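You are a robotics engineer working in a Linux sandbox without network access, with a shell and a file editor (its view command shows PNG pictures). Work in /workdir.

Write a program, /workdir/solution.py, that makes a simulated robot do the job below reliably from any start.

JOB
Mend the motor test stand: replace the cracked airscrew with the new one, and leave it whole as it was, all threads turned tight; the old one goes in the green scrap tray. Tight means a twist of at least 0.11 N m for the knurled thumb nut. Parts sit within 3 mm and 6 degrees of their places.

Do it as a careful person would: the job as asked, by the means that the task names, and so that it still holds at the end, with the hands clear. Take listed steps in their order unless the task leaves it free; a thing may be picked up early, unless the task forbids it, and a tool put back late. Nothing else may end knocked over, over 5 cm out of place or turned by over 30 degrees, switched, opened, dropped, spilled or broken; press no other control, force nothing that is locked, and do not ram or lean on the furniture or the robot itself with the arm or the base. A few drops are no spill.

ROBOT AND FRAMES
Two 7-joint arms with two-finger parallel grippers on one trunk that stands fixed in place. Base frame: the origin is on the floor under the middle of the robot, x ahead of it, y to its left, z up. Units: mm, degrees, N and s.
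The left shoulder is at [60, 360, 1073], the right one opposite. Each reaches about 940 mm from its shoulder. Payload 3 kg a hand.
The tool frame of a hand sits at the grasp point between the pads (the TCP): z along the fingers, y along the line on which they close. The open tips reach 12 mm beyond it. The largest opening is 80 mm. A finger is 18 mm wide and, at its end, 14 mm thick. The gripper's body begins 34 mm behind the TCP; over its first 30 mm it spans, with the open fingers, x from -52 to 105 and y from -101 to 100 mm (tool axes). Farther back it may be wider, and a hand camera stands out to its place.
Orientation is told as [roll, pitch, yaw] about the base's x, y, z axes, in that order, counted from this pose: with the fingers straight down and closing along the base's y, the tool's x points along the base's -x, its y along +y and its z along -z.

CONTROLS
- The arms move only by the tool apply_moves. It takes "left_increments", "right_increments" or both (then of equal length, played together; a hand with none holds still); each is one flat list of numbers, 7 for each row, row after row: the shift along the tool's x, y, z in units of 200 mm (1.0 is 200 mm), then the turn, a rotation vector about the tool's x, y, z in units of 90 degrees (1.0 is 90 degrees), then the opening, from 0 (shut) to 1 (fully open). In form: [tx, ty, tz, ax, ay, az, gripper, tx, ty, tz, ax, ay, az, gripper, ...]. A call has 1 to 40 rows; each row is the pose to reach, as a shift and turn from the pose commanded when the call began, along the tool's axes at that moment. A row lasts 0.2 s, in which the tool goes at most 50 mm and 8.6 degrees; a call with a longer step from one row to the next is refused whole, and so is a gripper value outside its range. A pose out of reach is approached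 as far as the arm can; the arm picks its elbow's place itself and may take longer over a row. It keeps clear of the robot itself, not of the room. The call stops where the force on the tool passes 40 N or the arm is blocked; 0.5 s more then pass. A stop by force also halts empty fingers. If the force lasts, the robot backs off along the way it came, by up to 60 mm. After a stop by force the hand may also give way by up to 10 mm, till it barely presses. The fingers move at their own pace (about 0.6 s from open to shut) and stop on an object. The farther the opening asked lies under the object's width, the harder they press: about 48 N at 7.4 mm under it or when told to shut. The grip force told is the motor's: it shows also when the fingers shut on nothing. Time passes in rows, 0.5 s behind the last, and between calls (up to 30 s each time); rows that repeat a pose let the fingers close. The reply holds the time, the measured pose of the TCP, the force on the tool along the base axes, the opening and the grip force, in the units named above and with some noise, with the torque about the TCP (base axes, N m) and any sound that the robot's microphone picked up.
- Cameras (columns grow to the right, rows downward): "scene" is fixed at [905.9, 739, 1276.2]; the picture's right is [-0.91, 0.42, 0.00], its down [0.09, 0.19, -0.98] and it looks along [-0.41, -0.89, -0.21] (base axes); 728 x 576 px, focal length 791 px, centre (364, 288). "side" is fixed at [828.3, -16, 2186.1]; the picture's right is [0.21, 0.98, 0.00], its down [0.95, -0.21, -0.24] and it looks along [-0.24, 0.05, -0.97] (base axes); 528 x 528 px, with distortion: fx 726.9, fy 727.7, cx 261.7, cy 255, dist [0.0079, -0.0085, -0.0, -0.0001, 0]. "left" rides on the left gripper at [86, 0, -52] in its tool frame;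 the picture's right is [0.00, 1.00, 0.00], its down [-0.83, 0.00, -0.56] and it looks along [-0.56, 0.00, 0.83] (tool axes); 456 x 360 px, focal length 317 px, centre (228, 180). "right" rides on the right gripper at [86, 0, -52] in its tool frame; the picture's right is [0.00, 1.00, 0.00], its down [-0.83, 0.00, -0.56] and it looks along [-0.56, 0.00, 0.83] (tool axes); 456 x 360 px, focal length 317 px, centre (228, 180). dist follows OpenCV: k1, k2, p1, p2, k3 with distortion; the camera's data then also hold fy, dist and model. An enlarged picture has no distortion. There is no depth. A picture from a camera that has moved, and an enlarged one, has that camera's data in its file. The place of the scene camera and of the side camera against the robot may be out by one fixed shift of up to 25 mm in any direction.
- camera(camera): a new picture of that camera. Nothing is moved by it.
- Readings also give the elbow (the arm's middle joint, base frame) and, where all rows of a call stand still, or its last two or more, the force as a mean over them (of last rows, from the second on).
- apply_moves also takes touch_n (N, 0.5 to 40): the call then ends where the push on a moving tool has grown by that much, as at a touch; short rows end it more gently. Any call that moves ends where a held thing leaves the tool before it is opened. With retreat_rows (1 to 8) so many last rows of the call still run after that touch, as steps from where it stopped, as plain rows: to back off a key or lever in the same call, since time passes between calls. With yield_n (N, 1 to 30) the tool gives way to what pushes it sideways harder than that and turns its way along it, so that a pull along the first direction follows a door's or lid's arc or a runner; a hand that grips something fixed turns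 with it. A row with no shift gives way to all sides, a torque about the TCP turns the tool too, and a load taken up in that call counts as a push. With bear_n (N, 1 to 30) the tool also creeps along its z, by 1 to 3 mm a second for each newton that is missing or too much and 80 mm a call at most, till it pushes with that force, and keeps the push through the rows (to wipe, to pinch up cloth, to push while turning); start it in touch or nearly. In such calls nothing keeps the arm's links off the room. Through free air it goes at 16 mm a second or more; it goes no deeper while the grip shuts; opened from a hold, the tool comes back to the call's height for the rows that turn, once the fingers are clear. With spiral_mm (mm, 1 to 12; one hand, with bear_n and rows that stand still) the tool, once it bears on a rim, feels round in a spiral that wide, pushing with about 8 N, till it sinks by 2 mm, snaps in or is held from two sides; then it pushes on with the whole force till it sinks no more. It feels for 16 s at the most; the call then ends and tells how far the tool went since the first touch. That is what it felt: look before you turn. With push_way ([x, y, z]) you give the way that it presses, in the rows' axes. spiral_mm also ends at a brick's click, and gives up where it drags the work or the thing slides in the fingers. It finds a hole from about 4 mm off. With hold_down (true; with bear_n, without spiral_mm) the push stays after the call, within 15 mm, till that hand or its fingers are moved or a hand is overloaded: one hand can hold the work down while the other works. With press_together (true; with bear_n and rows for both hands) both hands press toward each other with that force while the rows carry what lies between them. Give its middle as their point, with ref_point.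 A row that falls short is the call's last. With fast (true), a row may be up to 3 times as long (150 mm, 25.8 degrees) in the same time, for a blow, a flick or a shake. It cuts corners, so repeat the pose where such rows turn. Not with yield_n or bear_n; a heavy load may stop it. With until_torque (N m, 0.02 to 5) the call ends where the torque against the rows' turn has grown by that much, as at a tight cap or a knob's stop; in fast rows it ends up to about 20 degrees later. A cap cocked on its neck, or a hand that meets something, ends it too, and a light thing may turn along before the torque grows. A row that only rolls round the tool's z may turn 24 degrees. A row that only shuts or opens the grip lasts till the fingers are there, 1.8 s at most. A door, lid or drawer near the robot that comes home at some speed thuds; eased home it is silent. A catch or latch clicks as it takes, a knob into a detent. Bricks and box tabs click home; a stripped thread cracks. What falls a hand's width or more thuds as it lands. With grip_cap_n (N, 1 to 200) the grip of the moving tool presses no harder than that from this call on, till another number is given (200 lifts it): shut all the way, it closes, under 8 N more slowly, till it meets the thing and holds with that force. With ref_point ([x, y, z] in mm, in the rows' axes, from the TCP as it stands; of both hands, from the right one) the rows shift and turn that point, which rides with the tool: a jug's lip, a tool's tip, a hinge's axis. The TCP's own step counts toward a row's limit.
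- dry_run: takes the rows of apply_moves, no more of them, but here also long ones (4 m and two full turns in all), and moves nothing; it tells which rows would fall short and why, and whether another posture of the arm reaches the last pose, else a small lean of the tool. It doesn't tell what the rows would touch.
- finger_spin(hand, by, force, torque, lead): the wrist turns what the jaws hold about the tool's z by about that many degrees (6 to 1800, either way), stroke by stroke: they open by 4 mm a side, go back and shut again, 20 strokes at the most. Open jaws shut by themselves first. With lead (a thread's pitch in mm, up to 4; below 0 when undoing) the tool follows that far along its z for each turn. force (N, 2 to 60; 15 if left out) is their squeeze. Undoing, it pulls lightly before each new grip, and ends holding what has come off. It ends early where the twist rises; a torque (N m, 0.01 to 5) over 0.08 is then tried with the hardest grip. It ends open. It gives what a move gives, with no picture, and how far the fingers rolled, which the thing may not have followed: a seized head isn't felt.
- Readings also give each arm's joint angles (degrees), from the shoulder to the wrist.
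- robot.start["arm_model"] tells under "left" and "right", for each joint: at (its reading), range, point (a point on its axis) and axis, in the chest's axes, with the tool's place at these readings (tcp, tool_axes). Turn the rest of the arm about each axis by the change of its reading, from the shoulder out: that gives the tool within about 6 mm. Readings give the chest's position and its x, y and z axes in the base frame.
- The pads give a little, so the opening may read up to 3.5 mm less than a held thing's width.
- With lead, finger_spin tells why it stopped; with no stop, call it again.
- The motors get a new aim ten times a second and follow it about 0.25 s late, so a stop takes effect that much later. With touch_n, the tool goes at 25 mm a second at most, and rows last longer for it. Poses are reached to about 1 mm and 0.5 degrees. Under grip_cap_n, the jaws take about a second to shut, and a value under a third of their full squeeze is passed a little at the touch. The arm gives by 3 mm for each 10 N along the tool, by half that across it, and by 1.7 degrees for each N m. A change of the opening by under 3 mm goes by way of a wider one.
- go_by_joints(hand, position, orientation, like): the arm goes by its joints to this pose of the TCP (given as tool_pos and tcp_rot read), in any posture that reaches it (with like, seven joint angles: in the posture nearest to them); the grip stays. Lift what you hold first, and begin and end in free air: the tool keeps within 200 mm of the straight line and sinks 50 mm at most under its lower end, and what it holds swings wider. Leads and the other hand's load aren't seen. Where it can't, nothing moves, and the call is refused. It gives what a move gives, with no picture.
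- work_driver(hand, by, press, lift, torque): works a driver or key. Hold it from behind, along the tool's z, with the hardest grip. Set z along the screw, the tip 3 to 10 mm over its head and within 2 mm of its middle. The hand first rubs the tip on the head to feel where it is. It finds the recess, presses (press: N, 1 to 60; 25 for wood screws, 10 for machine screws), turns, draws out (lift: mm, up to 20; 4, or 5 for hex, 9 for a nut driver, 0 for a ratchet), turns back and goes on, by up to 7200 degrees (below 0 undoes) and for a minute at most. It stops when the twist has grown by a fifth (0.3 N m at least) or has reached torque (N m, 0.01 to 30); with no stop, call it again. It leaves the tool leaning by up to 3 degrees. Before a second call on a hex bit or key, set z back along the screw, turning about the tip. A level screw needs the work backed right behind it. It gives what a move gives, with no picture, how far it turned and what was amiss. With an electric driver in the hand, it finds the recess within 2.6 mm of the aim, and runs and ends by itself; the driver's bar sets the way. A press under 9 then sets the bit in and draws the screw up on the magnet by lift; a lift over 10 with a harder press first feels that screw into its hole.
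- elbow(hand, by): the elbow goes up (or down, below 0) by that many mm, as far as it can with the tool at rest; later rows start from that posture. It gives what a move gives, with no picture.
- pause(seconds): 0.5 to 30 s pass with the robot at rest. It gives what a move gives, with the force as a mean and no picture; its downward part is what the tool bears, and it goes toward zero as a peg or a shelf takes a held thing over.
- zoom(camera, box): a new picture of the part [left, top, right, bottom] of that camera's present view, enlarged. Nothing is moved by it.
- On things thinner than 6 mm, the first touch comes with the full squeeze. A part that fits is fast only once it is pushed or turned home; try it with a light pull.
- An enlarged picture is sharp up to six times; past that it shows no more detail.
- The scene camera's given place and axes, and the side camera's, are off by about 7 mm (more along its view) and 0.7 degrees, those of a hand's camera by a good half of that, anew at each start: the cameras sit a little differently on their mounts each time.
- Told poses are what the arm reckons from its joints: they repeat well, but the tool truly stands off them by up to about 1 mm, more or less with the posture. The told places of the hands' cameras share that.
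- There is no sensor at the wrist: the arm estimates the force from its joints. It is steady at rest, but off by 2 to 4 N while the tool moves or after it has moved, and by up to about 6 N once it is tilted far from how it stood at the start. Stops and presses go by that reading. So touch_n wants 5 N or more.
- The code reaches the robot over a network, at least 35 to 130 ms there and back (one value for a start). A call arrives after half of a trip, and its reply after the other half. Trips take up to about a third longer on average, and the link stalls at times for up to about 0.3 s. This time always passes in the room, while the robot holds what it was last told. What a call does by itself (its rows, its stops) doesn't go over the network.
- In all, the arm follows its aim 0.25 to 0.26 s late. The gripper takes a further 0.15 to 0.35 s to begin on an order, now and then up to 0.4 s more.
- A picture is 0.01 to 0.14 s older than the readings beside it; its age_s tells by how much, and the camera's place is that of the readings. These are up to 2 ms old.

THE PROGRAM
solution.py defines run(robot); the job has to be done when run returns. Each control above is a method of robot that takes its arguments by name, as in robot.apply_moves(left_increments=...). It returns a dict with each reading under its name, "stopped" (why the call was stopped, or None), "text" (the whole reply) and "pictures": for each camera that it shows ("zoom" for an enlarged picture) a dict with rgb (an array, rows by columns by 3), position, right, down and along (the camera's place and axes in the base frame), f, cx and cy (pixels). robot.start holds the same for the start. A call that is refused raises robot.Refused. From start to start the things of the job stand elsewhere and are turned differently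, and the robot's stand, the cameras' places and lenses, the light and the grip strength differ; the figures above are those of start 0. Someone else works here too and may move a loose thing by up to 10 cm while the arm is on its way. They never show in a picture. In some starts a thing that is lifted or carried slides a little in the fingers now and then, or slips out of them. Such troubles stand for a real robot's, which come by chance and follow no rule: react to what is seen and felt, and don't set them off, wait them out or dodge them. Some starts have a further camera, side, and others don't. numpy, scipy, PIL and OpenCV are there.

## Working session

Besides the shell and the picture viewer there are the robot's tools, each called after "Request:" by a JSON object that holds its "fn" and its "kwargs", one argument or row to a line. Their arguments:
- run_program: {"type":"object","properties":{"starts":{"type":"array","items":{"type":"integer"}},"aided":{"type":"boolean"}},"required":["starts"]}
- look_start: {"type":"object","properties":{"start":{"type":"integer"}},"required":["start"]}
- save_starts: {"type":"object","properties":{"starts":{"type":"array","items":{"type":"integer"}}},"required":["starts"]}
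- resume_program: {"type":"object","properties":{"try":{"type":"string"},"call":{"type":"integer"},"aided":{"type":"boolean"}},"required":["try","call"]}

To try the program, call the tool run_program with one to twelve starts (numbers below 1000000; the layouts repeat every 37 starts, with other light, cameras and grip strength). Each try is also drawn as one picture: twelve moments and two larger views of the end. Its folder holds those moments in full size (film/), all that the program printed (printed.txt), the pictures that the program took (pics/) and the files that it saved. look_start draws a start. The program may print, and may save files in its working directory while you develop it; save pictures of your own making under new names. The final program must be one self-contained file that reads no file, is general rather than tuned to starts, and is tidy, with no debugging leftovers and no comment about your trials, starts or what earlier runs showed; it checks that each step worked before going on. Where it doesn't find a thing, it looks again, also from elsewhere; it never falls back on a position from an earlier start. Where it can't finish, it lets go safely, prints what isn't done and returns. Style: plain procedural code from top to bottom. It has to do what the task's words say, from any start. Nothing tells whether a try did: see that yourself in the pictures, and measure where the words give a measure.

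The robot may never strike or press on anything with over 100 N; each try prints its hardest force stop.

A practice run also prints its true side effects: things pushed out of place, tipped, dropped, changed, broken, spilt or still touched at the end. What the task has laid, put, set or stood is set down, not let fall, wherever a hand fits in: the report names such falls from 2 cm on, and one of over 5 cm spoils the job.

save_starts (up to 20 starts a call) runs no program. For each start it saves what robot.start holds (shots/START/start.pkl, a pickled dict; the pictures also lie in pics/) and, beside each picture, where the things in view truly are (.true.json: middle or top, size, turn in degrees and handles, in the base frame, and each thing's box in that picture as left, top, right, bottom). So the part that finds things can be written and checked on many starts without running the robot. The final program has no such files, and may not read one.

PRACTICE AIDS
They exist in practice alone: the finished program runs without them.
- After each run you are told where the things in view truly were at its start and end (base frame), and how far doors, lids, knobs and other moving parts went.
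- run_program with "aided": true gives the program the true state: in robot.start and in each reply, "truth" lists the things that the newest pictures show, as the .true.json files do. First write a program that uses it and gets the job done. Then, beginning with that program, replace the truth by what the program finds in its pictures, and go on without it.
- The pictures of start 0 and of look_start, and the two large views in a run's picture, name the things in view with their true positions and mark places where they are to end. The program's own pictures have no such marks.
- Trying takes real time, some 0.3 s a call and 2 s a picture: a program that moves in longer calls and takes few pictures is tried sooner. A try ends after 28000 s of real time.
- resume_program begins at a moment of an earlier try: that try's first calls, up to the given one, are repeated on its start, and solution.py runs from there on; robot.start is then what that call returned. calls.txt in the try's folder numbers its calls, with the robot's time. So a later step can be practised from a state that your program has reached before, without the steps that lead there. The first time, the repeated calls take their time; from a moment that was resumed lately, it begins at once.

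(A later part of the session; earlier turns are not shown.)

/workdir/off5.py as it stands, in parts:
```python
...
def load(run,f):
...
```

```bash
cd /workdir && cp final_a.py solution.py; f=$(ls -d runs/047*)/log.txt; grep -v "spot.*False\|truth\|search\|   view\|uncover\|fetch\|fit_nut" $f | tail -60 | cut -c1-200
```

```text
  < pick -> False @[445.9 406.6 859.9] R(156.5,0.00)
  < route thumb nut ([610.  205.  984.5],R(-0.0,1.00)) -> ({hand=left cost=13.01 pick=G(y-203 p35 l-55 s0 c10.04) put=G(y-155 p-55 l-55 s0 c2.85)},None) @[445.9 406.6 859.9] R(156.5,0.00)
>> pick left thumb nut G(y-203 p35 l-55 s0 c10.04)
     l 530.9 [422.6, 414.4, 1045.4] [-0.2, 29.7, 178.0] F [-1.3, 0.4, 2.0] j13,-48,-32 o 36.2 g 0.2   
     l 532.3 [419.7, 416.4, 1044.5] [0.1, 35.0, 156.6] F [0.8, -1.6, 0.4] j23,-57,-51 o 36.2 g 0.0   
     l 537.0 [419.0, 417.4, 948.5] [0.0, 34.9, 156.6] F [0.1, -1.8, -0.2] j31,-36,-70 o 36.2 g 0.0 {'touch_n': 10}  
  < look_closely left thumb nut G(y-203 p35 l-55 s0 c10.04) -> False @[445.9 406.6 859.9] R(156.5,0.00)
  < pick -> False @[445.9 406.6 859.9] R(156.5,0.00)
  < route thumb nut ([610.  205.  984.5],R(-0.0,1.00)) -> ({hand=left cost=16.51 pick=G(y-203 p35 l-55 s0 c13.54) put=G(y-155 p-55 l-55 s0 c2.85)},None) @[445.9 406.6 859.9] R(156.5,0.00)
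>> pick left thumb nut G(y-203 p35 l-55 s0 c13.54)
     l 550.9 [419.0, 417.5, 948.6] [0.0, 34.9, 156.6] F [0.1, -1.7, -0.6] j31,-36,-70 o 36.2 g 0.1 {'touch_n': 10}  
  < look_closely left thumb nut G(y-203 p35 l-55 s0 c13.54) -> False @[445.9 406.6 859.9] R(156.5,0.00)
  < pick -> False @[445.9 406.6 859.9] R(156.5,0.00)
  < route thumb nut ([610.  205.  984.5],R(-0.0,1.00)) -> ({hand=left cost=12.36 pick=G(y-203 p-15 l-105 s0 c10.34) put=G(y-150 p-15 l-105 s0 c1.88)},([630. 365. 878.],R(-150.0,0.00))) @[445.9 406.6 8
>> pick left thumb nut G(y-203 p-15 l-105 s0 c10.34)
     l 569.6 [450.8, 401.8, 1044.4] [-0.1, -15.1, 156.2] F [-2.1, 0.1, 0.4] j55,-29,-53 o 36.2 g 0.1   
     l 575.0 [450.1, 403.5, 931.3] [-0.1, -15.1, 156.7] F [-2.8, 0.0, 2.2] j63,-16,-68 o 36.2 g 0.0 {'touch_n': 10}  
  < confirm view8 thumb nut -> False @[445.9 406.6 859.9] R(156.5,0.00)
  < look_closely left thumb nut G(y-203 p-15 l-105 s0 c10.34) -> False @[445.9 406.6 859.9] R(156.5,0.00)
  < pick -> False @[445.9 406.6 859.9] R(156.5,0.00)
     l 581.6 [408.0, 386.3, 1046.8] [-0.2, -2.9, -41.5] F [1.3, -0.6, 1.1] j12,-37,-17 o 36.2 g 0.2   
     l 583.8 [398.7, 380.7, 1047.8] [0.0, -0.1, -5.1] F [-0.4, -0.9, -0.6] j5,-37,-8 o 36.2 g 0.2   
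     l 585.8 [398.7, 380.7, 1047.8] [0.0, -0.1, -5.1] F [-0.4, -0.6, -0.2] j5,-37,-8 o 79.7 g 0.2   
     l 589.7 [476.4, 446.7, 1048.2] [-0.2, 0.2, -95.1] F [-2.3, -1.9, 0.8] j21,-23,-32 o 79.7 g 0.1   
  < spot (view9,view10) thumb nut -> True @[449.5 408.  854.4] R(-21.0,-0.00)
  < route thumb nut ([610.  205.  984.5],R(-0.0,1.00)) -> ({hand=left cost=22.16 pick=G(y-201 p20 l-70 s0 c18.38) put=G(y-125 p-70 l-70 s0 c3.59)},None) @[449.5 408.  854.4] R(-21.0,-0.00)
>> pick left thumb nut G(y-201 p20 l-70 s0 c18.38)
     l 609.3 [432.2, 412.9, 1044.8] [0.1, 20.3, 158.8] F [-2.1, -0.6, 2.4] j34,-53,-49 o 37.2 g 0.0   
     l 615.2 [430.9, 412.7, 924.1] [0.0, 19.9, 159.1] F [-0.9, -3.3, 0.5] j40,-31,-67 o 37.2 g 0.1 {'touch_n': 10}  
  < confirm view11 thumb nut -> True @[441.8 405.2 859. ] R(65.6,0.00)
  < look_closely left thumb nut G(y-201 p20 l-70 s0 c18.38) -> False @[441.8 405.2 859. ] R(65.6,0.00)
  < pick -> False @[441.8 405.2 859. ] R(65.6,0.00)
  < route thumb nut ([610.  205.  984.5],R(-0.0,1.00)) -> ({hand=left cost=15.20 pick=G(y-114 p-15 l75 s0 c11.30) put=G(y-125 p75 l75 s0 c3.87)},None) @[441.8 405.2 859. ] R(65.6,0.00)
>> pick left thumb nut G(y-114 p-15 l75 s0 c11.30)
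     l 637.3 [440.7, 414.8, 1043.9] [0.0, -14.8, -114.3] F [-0.4, 0.9, 1.4] j29,-28,-39 o 37.2 g 0.1   
     l 642.7 [441.3, 414.5, 930.3] [-0.2, -15.2, -114.4] F [-3.0, 0.4, 1.5] j34,-13,-48 o 37.2 g 0.1 {'touch_n': 10}  
  < confirm view12 thumb nut -> True @[449.5 413.8 865.4] R(156.1,-0.00)
  < look_closely left thumb nut G(y-114 p-15 l75 s0 c11.30) -> False @[449.5 413.8 865.4] R(156.1,-0.00)
  < pick -> False @[449.5 413.8 865.4] R(156.1,-0.00)
  < route thumb nut ([610.  205.  984.5],R(-0.0,1.00)) -> ({hand=left cost=16.25 pick=G(y-24 p35 l-55 s0 c13.44) put=G(y-20 p-55 l-55 s0 c2.80)},None) @[449.5 413.8 865.4] R(156.1,-0.00)
>> pick left thumb nut G(y-24 p35 l-55 s0 c13.44)
     l 662.1 [465.1, 403.1, 1045.1] [0.1, 34.7, -23.8] F [-2.7, -0.5, 0.7] j11,-2,-10 o 37.2 g 0.1   
     l 667.4 [465.8, 404.4, 930.9] [-0.4, 35.0, -24.2] F [-2.3, -0.8, 1.8] j10,7,-10 o 37.2 g 0.1 {'touch_n': 10}  
  < confirm view13 thumb nut -> True @[446.2 406.6 861.8] R(155.3,-0.00)
  < look_closely left thumb nut G(y-24 p35 l-55 s0 c13.44) -> False @[446.2 406.6 861.8] R(155.3,-0.00)
  < pick -> False @[446.2 406.6 861.8] R(155.3,-0.00)
  < route thumb nut ([610.  205.  984.5],R(-0.0,1.00)) -> ({hand=left cost=15.21 pick=G(y-25 p35 l-55 s0 c12.40) put=G(y-20 p-55 l-55 s0 c2.80)},None) @[446.2 406.6 861.8] R(155.3,-0.00)
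>> pick left thumb nut G(y-25 p35 l-55 s0 c12.40)
     l 685.4 [461.7, 396.8, 927.2] [0.4, 35.3, -24.2] F [-2.9, 0.9, 3.9] j11,7,-10 o 37.2 g 0.1 {'touch_n': 10}  
  < confirm view14 thumb nut -> True @[445.6 406.6 863.2] R(155.3,-0.00)
  < look_closely left thumb nut G(y-25 p35 l-55 s0 c12.40) -> True @[445.6 406.6 863.2] R(155.3,-0.00)
     l 687.5 [461.7, 396.8, 927.2] [0.4, 35.2, -24.2] F [-3.1, 0.7, 3.7] j11,7,-10 o 26.2 g 0.1   
     l 691.4 [440.6, 406.9, 885.6] [0.2, 34.3, -24.6] F [-2.0, 1.3, 3.1] j10,8,-10 o 26.2 g 0.1 {'touch_n': 10} ["stopped in row 17 (left hand): the force on the tool changed by as much as was asked; 
     l 693.4 [461.8, 396.8, 928.1] [-0.3, 35.4, -24.9] F [-3.3, 0.0, 0.7] j10,7,-10 o 26.2 g 0.1   
  < reach_down left thumb nut G(y-25 p35 l-55 s0 c12.40) -> False @[445.6 406.6 863.2] R(155.3,-0.00)
  < pick -> False @[445.6 406.6 863.2] R(155.3,-0.00)
  < route thumb nut ([610.  205.  984.5],R(-0.0,1.00)) -> ({hand=left cost=16.77 pick=G(y-25 p20 l-70 s0 c13.18) put=G(y-20 p-70 l-70 s0 c3.57)},None) @[445.6 406.6 863.2] R(155.3,-0.00)
>> pick left thumb nut G(y-25 p20 l-70 s0 c13.18)
     l 711.3 [454.3, 400.7, 1045.8] [-0.2, 20.3, -25.0] F [-0.7, -1.8, -0.2] j9,-13,-10 o 37.2 g 0.0   
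END [610. 205. 868.] 114.6 {'left': array([ 88.3,   0.1, -45.5]), 'right': array([ 86.,   0., -52.])}
```

```bash
cd /workdir && cmp final_a.py solution.py && echo same && diff final_a.py prog.py | head -150
```

```text
same
45a46
> SEARCH_STATIONS = [(0, 0), (0, -170), (0, 170), (-140, 170), (-140, -60), (150, 0), (0, 340)]
450c451
<         score -= 0.08 * sum(np.linalg.norm(pos - decoy) < 12 for decoy in part.decoys)
---
>         score -= 0.08 * sum(np.linalg.norm(pos - decoy) < (12 if part.length else 30) for decoy in part.decoys)
714c715,726
<     return clearance(np.expand_dims(point, -2) + ends @ np.swapaxes(tool, -1, -2), part).min(-1)
---
>     ends = np.expand_dims(point, -2) + ends @ np.swapaxes(tool, -1, -2)
>     gaps, sunk = clearance(ends, part), ends[..., 2] < job.bench - 6
>     if sunk.any():                      # beside the bench top, which shows as bare up to about 6 mm from its edge
>         beside = CELL * ndimage.distance_transform_edt(~job.free[0]) - 6
>         gaps[sunk] = np.minimum(gaps[sunk], beside[map_cells(ends[sunk])[1:]])
>     return gaps.min(-1)
> 
> 
> def map_cells(points):
>     """The levels, rows and columns of points in the map of free space."""
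>     cells = ((points - job.stand.pos + [SPACE, SPACE, 0]) / CELL).round().astype(int)[..., ::-1]
>     return tuple(np.moveaxis(cells.clip(0, np.array(job.free.shape) - 1), -1, 0))
719,721c731
<     cells = ((points - job.stand.pos + [SPACE, SPACE, 0]) / CELL).round().astype(int)
<     column, row, level = np.moveaxis(cells.clip(0, np.array(job.free.shape[::-1]) - 1), -1, 0)
<     return ~job.free[level, row, column] & (points[..., 2] < job.bench + CLUTTER_TOP)
---
>     return ~job.free[map_cells(points)] & (points[..., 2] < job.bench + CLUTTER_TOP)
728a739,747
> def sidestep(underside):
>     """The shift that keeps the fingers off the bench top's edge, where a part rests lower than that."""
>     if underside[2] > job.bench - 8:
>         return np.zeros(3)
>     around = ring(24, 0, 24)[1:]
>     toward = around[~unseen(at_height(underside, job.bench) + around)].sum(0)
>     return -5 * toward / max(np.linalg.norm(toward), 24)
> 
> 
735,736c754,755
<     point = underside + np.multiply.outer(height, UP)
<     over = point + (26 if raised else 8) * UP
---
>     point = underside + sidestep(underside) + np.multiply.outer(height, UP)
>     over = point + (26 if raised or underside[2] < job.bench - 8 else 8) * UP
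959,960c978,981
<     for offset in [(0, 0, 0), (0, -170, 0), (0, 170, 0), (150, 0, 0)]:
<         target, views = at_height(part.pos, job.bench) + offset, []
---
>     if not (part.decoys and part.stations):     # after a false find, the search goes on where it left off
>         part.stations = [at_height(part.pos, job.bench) + [x, y, 0] for x, y in SEARCH_STATIONS]
>     while part.stations:
>         target, views = part.stations[0], []
966a988
>         part.stations.pop(0)
1053c1075
<     part.known, part.laid, part.decoys = False, False, []
---
>     part.known, part.laid, part.decoys, part.stations = False, False, [], []
1474c1496
<     return SimpleNamespace(**{**usual, **facts}, name=name, decoys=[], bad_grips=[])
---
>     return SimpleNamespace(**{**usual, **facts}, name=name, decoys=[], stations=[], bad_grips=[])
```

```bash
cd /workdir && cmp solution.py runs/044_start166/solution.py && echo "solution.py is the file that was tried"; rm -rf parts_rim && mv parts parts_rim && cp -r parts_v4a parts && cat parts/*.py > prog.py && cmp prog.py solution.py; grep -n "open(\|pickle\|truth\|^import\|^from" solution.py; grep -n "#" solution.py | grep -v "# -----" | cut -c1-140; python3 - <<'E'
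import glob,json,cv2,numpy as np
t=json.load(open(glob.glob('shots/0/pics/*scene*.true.json')[0]))
for i in (t if isinstance(t,list) else t.get('things',t)):
    if 'spinner' in i['name']: print(i)
ims=[]
for k in range(155,167):
    f=sorted(glob.glob(f'runs/044_start{k}/pics/*.png'))[-1]
    im=cv2.resize(cv2.imread(f),(380,300)); cv2.putText(im,str(k),(5,22),0,0.7,(0,255,255),2); ims.append(im)
cv2.imwrite('v/ends_hand.png',np.vstack([np.hstack(ims[i:i+4]) for i in range(0,12,4)]))
ims=[]
for k in range(155,167):
    im=cv2.imread(f'runs/044_start{k}/film.png'); h,w=im.shape[:2]
    im=cv2.resize(im[int(h*.6):,:w//2],(480,300)); cv2.putText(im,str(k),(5,22),0,0.7,(0,255,255),2); ims.append(im)
cv2.imwrite('v/ends_scene.png',np.vstack([np.hstack(ims[i:i+4]) for i in range(0,12,4)]))
E
```

```text
solution.py is the file that was tried
8:import itertools
9:from types import SimpleNamespace
11:import cv2
12:import numpy as np
13:from scipy import ndimage
14:from scipy.spatial.transform import Rotation
18:# The robot
21:MID_YAW = {'left': -65, 'right': 65}    # the wrist turns YAW_RANGE either way from here
23:REACH = 705                             # shoulder to wrist, a little short of a straight arm
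26:BODY_EDGES = [(-26, -55), (-17, -34), (17, -34), (26, -55)]     # x and z in the tool frame
32:# The parts: profiles as (radius, height), the edge of one blade, and heights over the bench
38:BLADE_NORMAL = np.array([0, 0.238, 0.9713])    # near the tip
43:TIGHT = 0.2                             # N m, with a margin over the 0.11 that is asked for
44:SPACE, CELL = 450, 3                    # how far around the stand free space is mapped, and how finely
45:AWKWARD = 3                             # the cost of a grip from which it is worth making room first
46:GOES = 36                               # at one step, before it is given up
421:    if part is job.nut and rot[:, 2] @ part.rot[:, 2] < -0.5:   # its two ends look alike
1341:        persist(fit_new_airscrew)       # which may lie over the old one, or in the hand's way
1479:    job.bench = 1026.0                  # an upper bound until it is measured
{'name': 'spinner', 'centre': [610.0, 155.0, 998.0], 'size': [28.0, 27.0, 37.0], 'yaw': -90.0, 'tilt': 0, 'foot_top_z': [979.0, 1016.0], 'box': [368, 403, 401, 450]}
```

View /workdir/v/ends_scene.png

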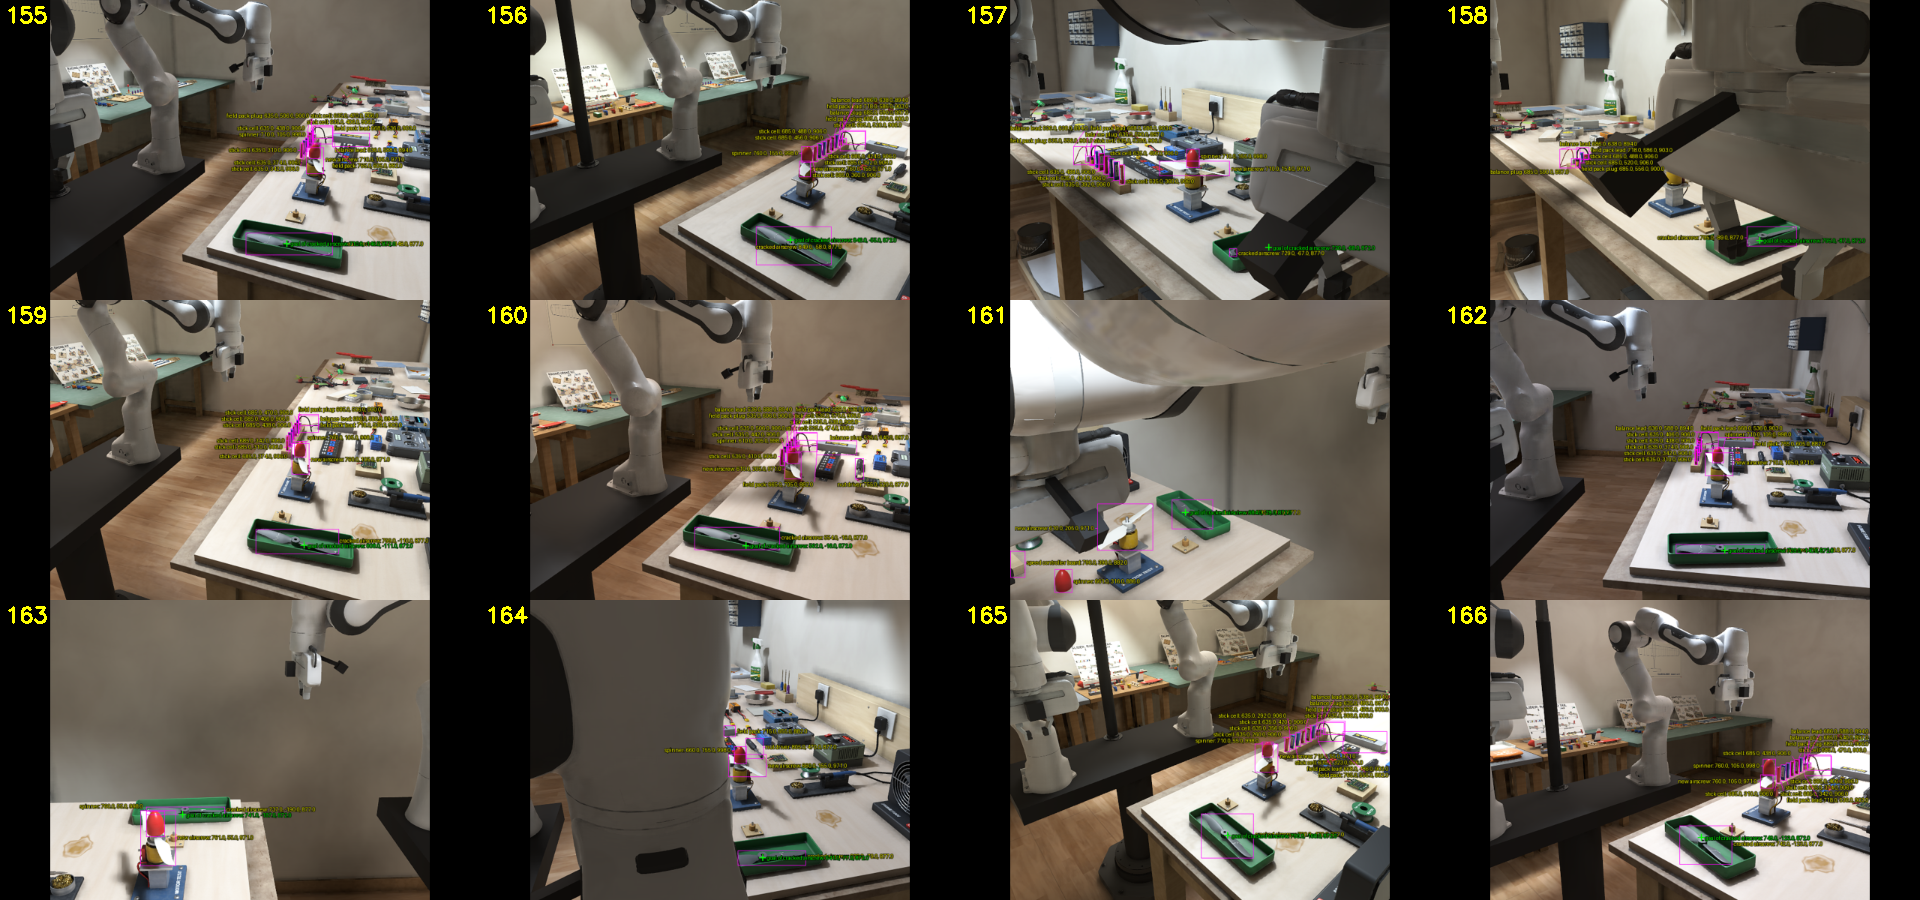

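View /workdir/v/ends_hand.png

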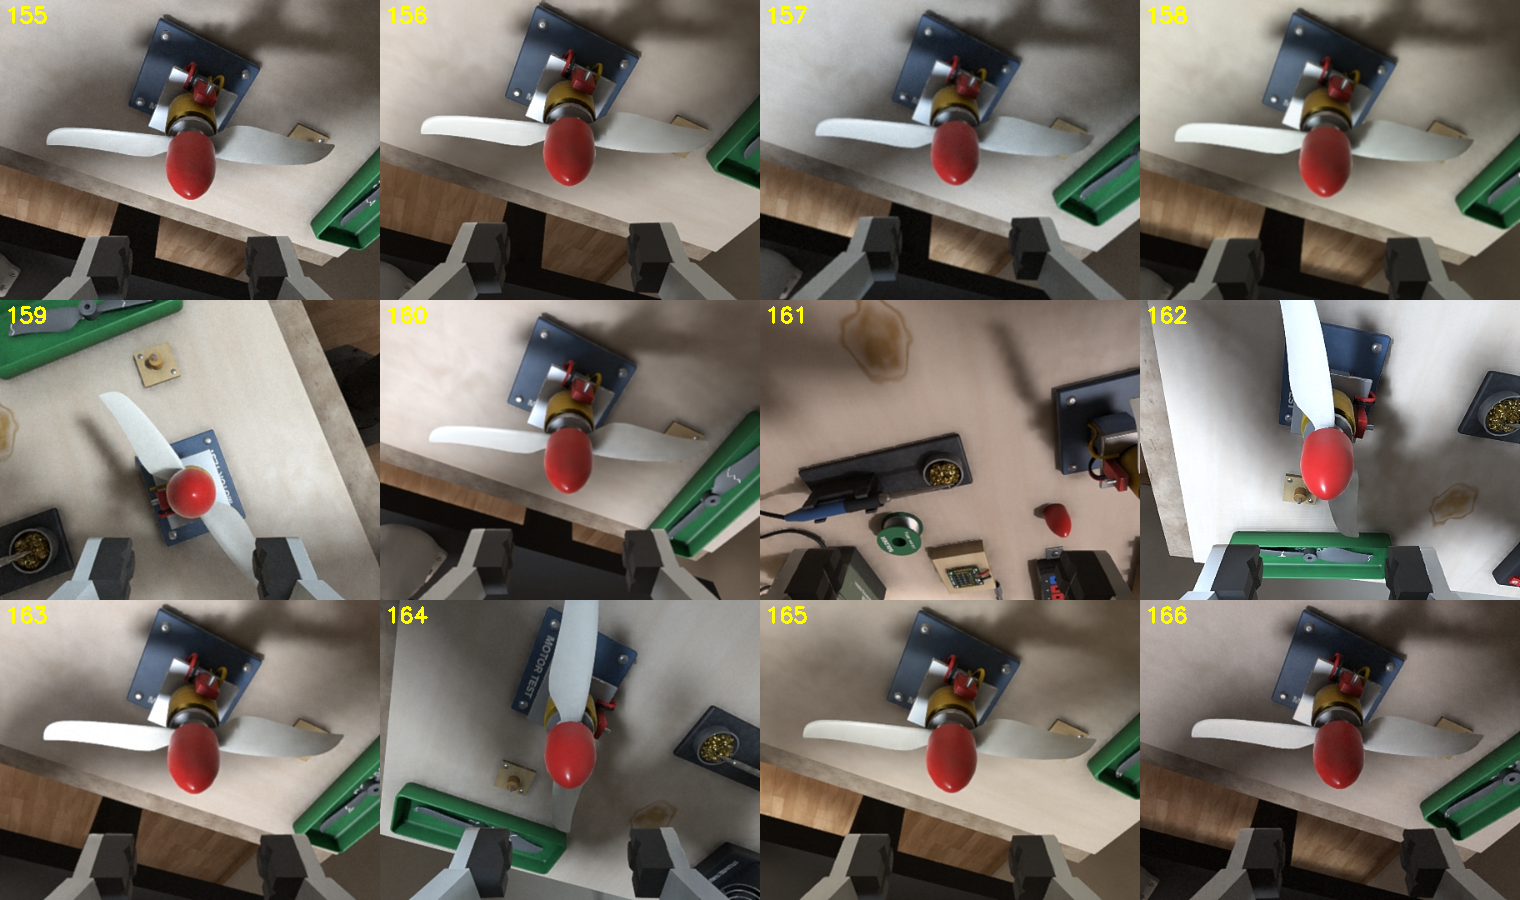

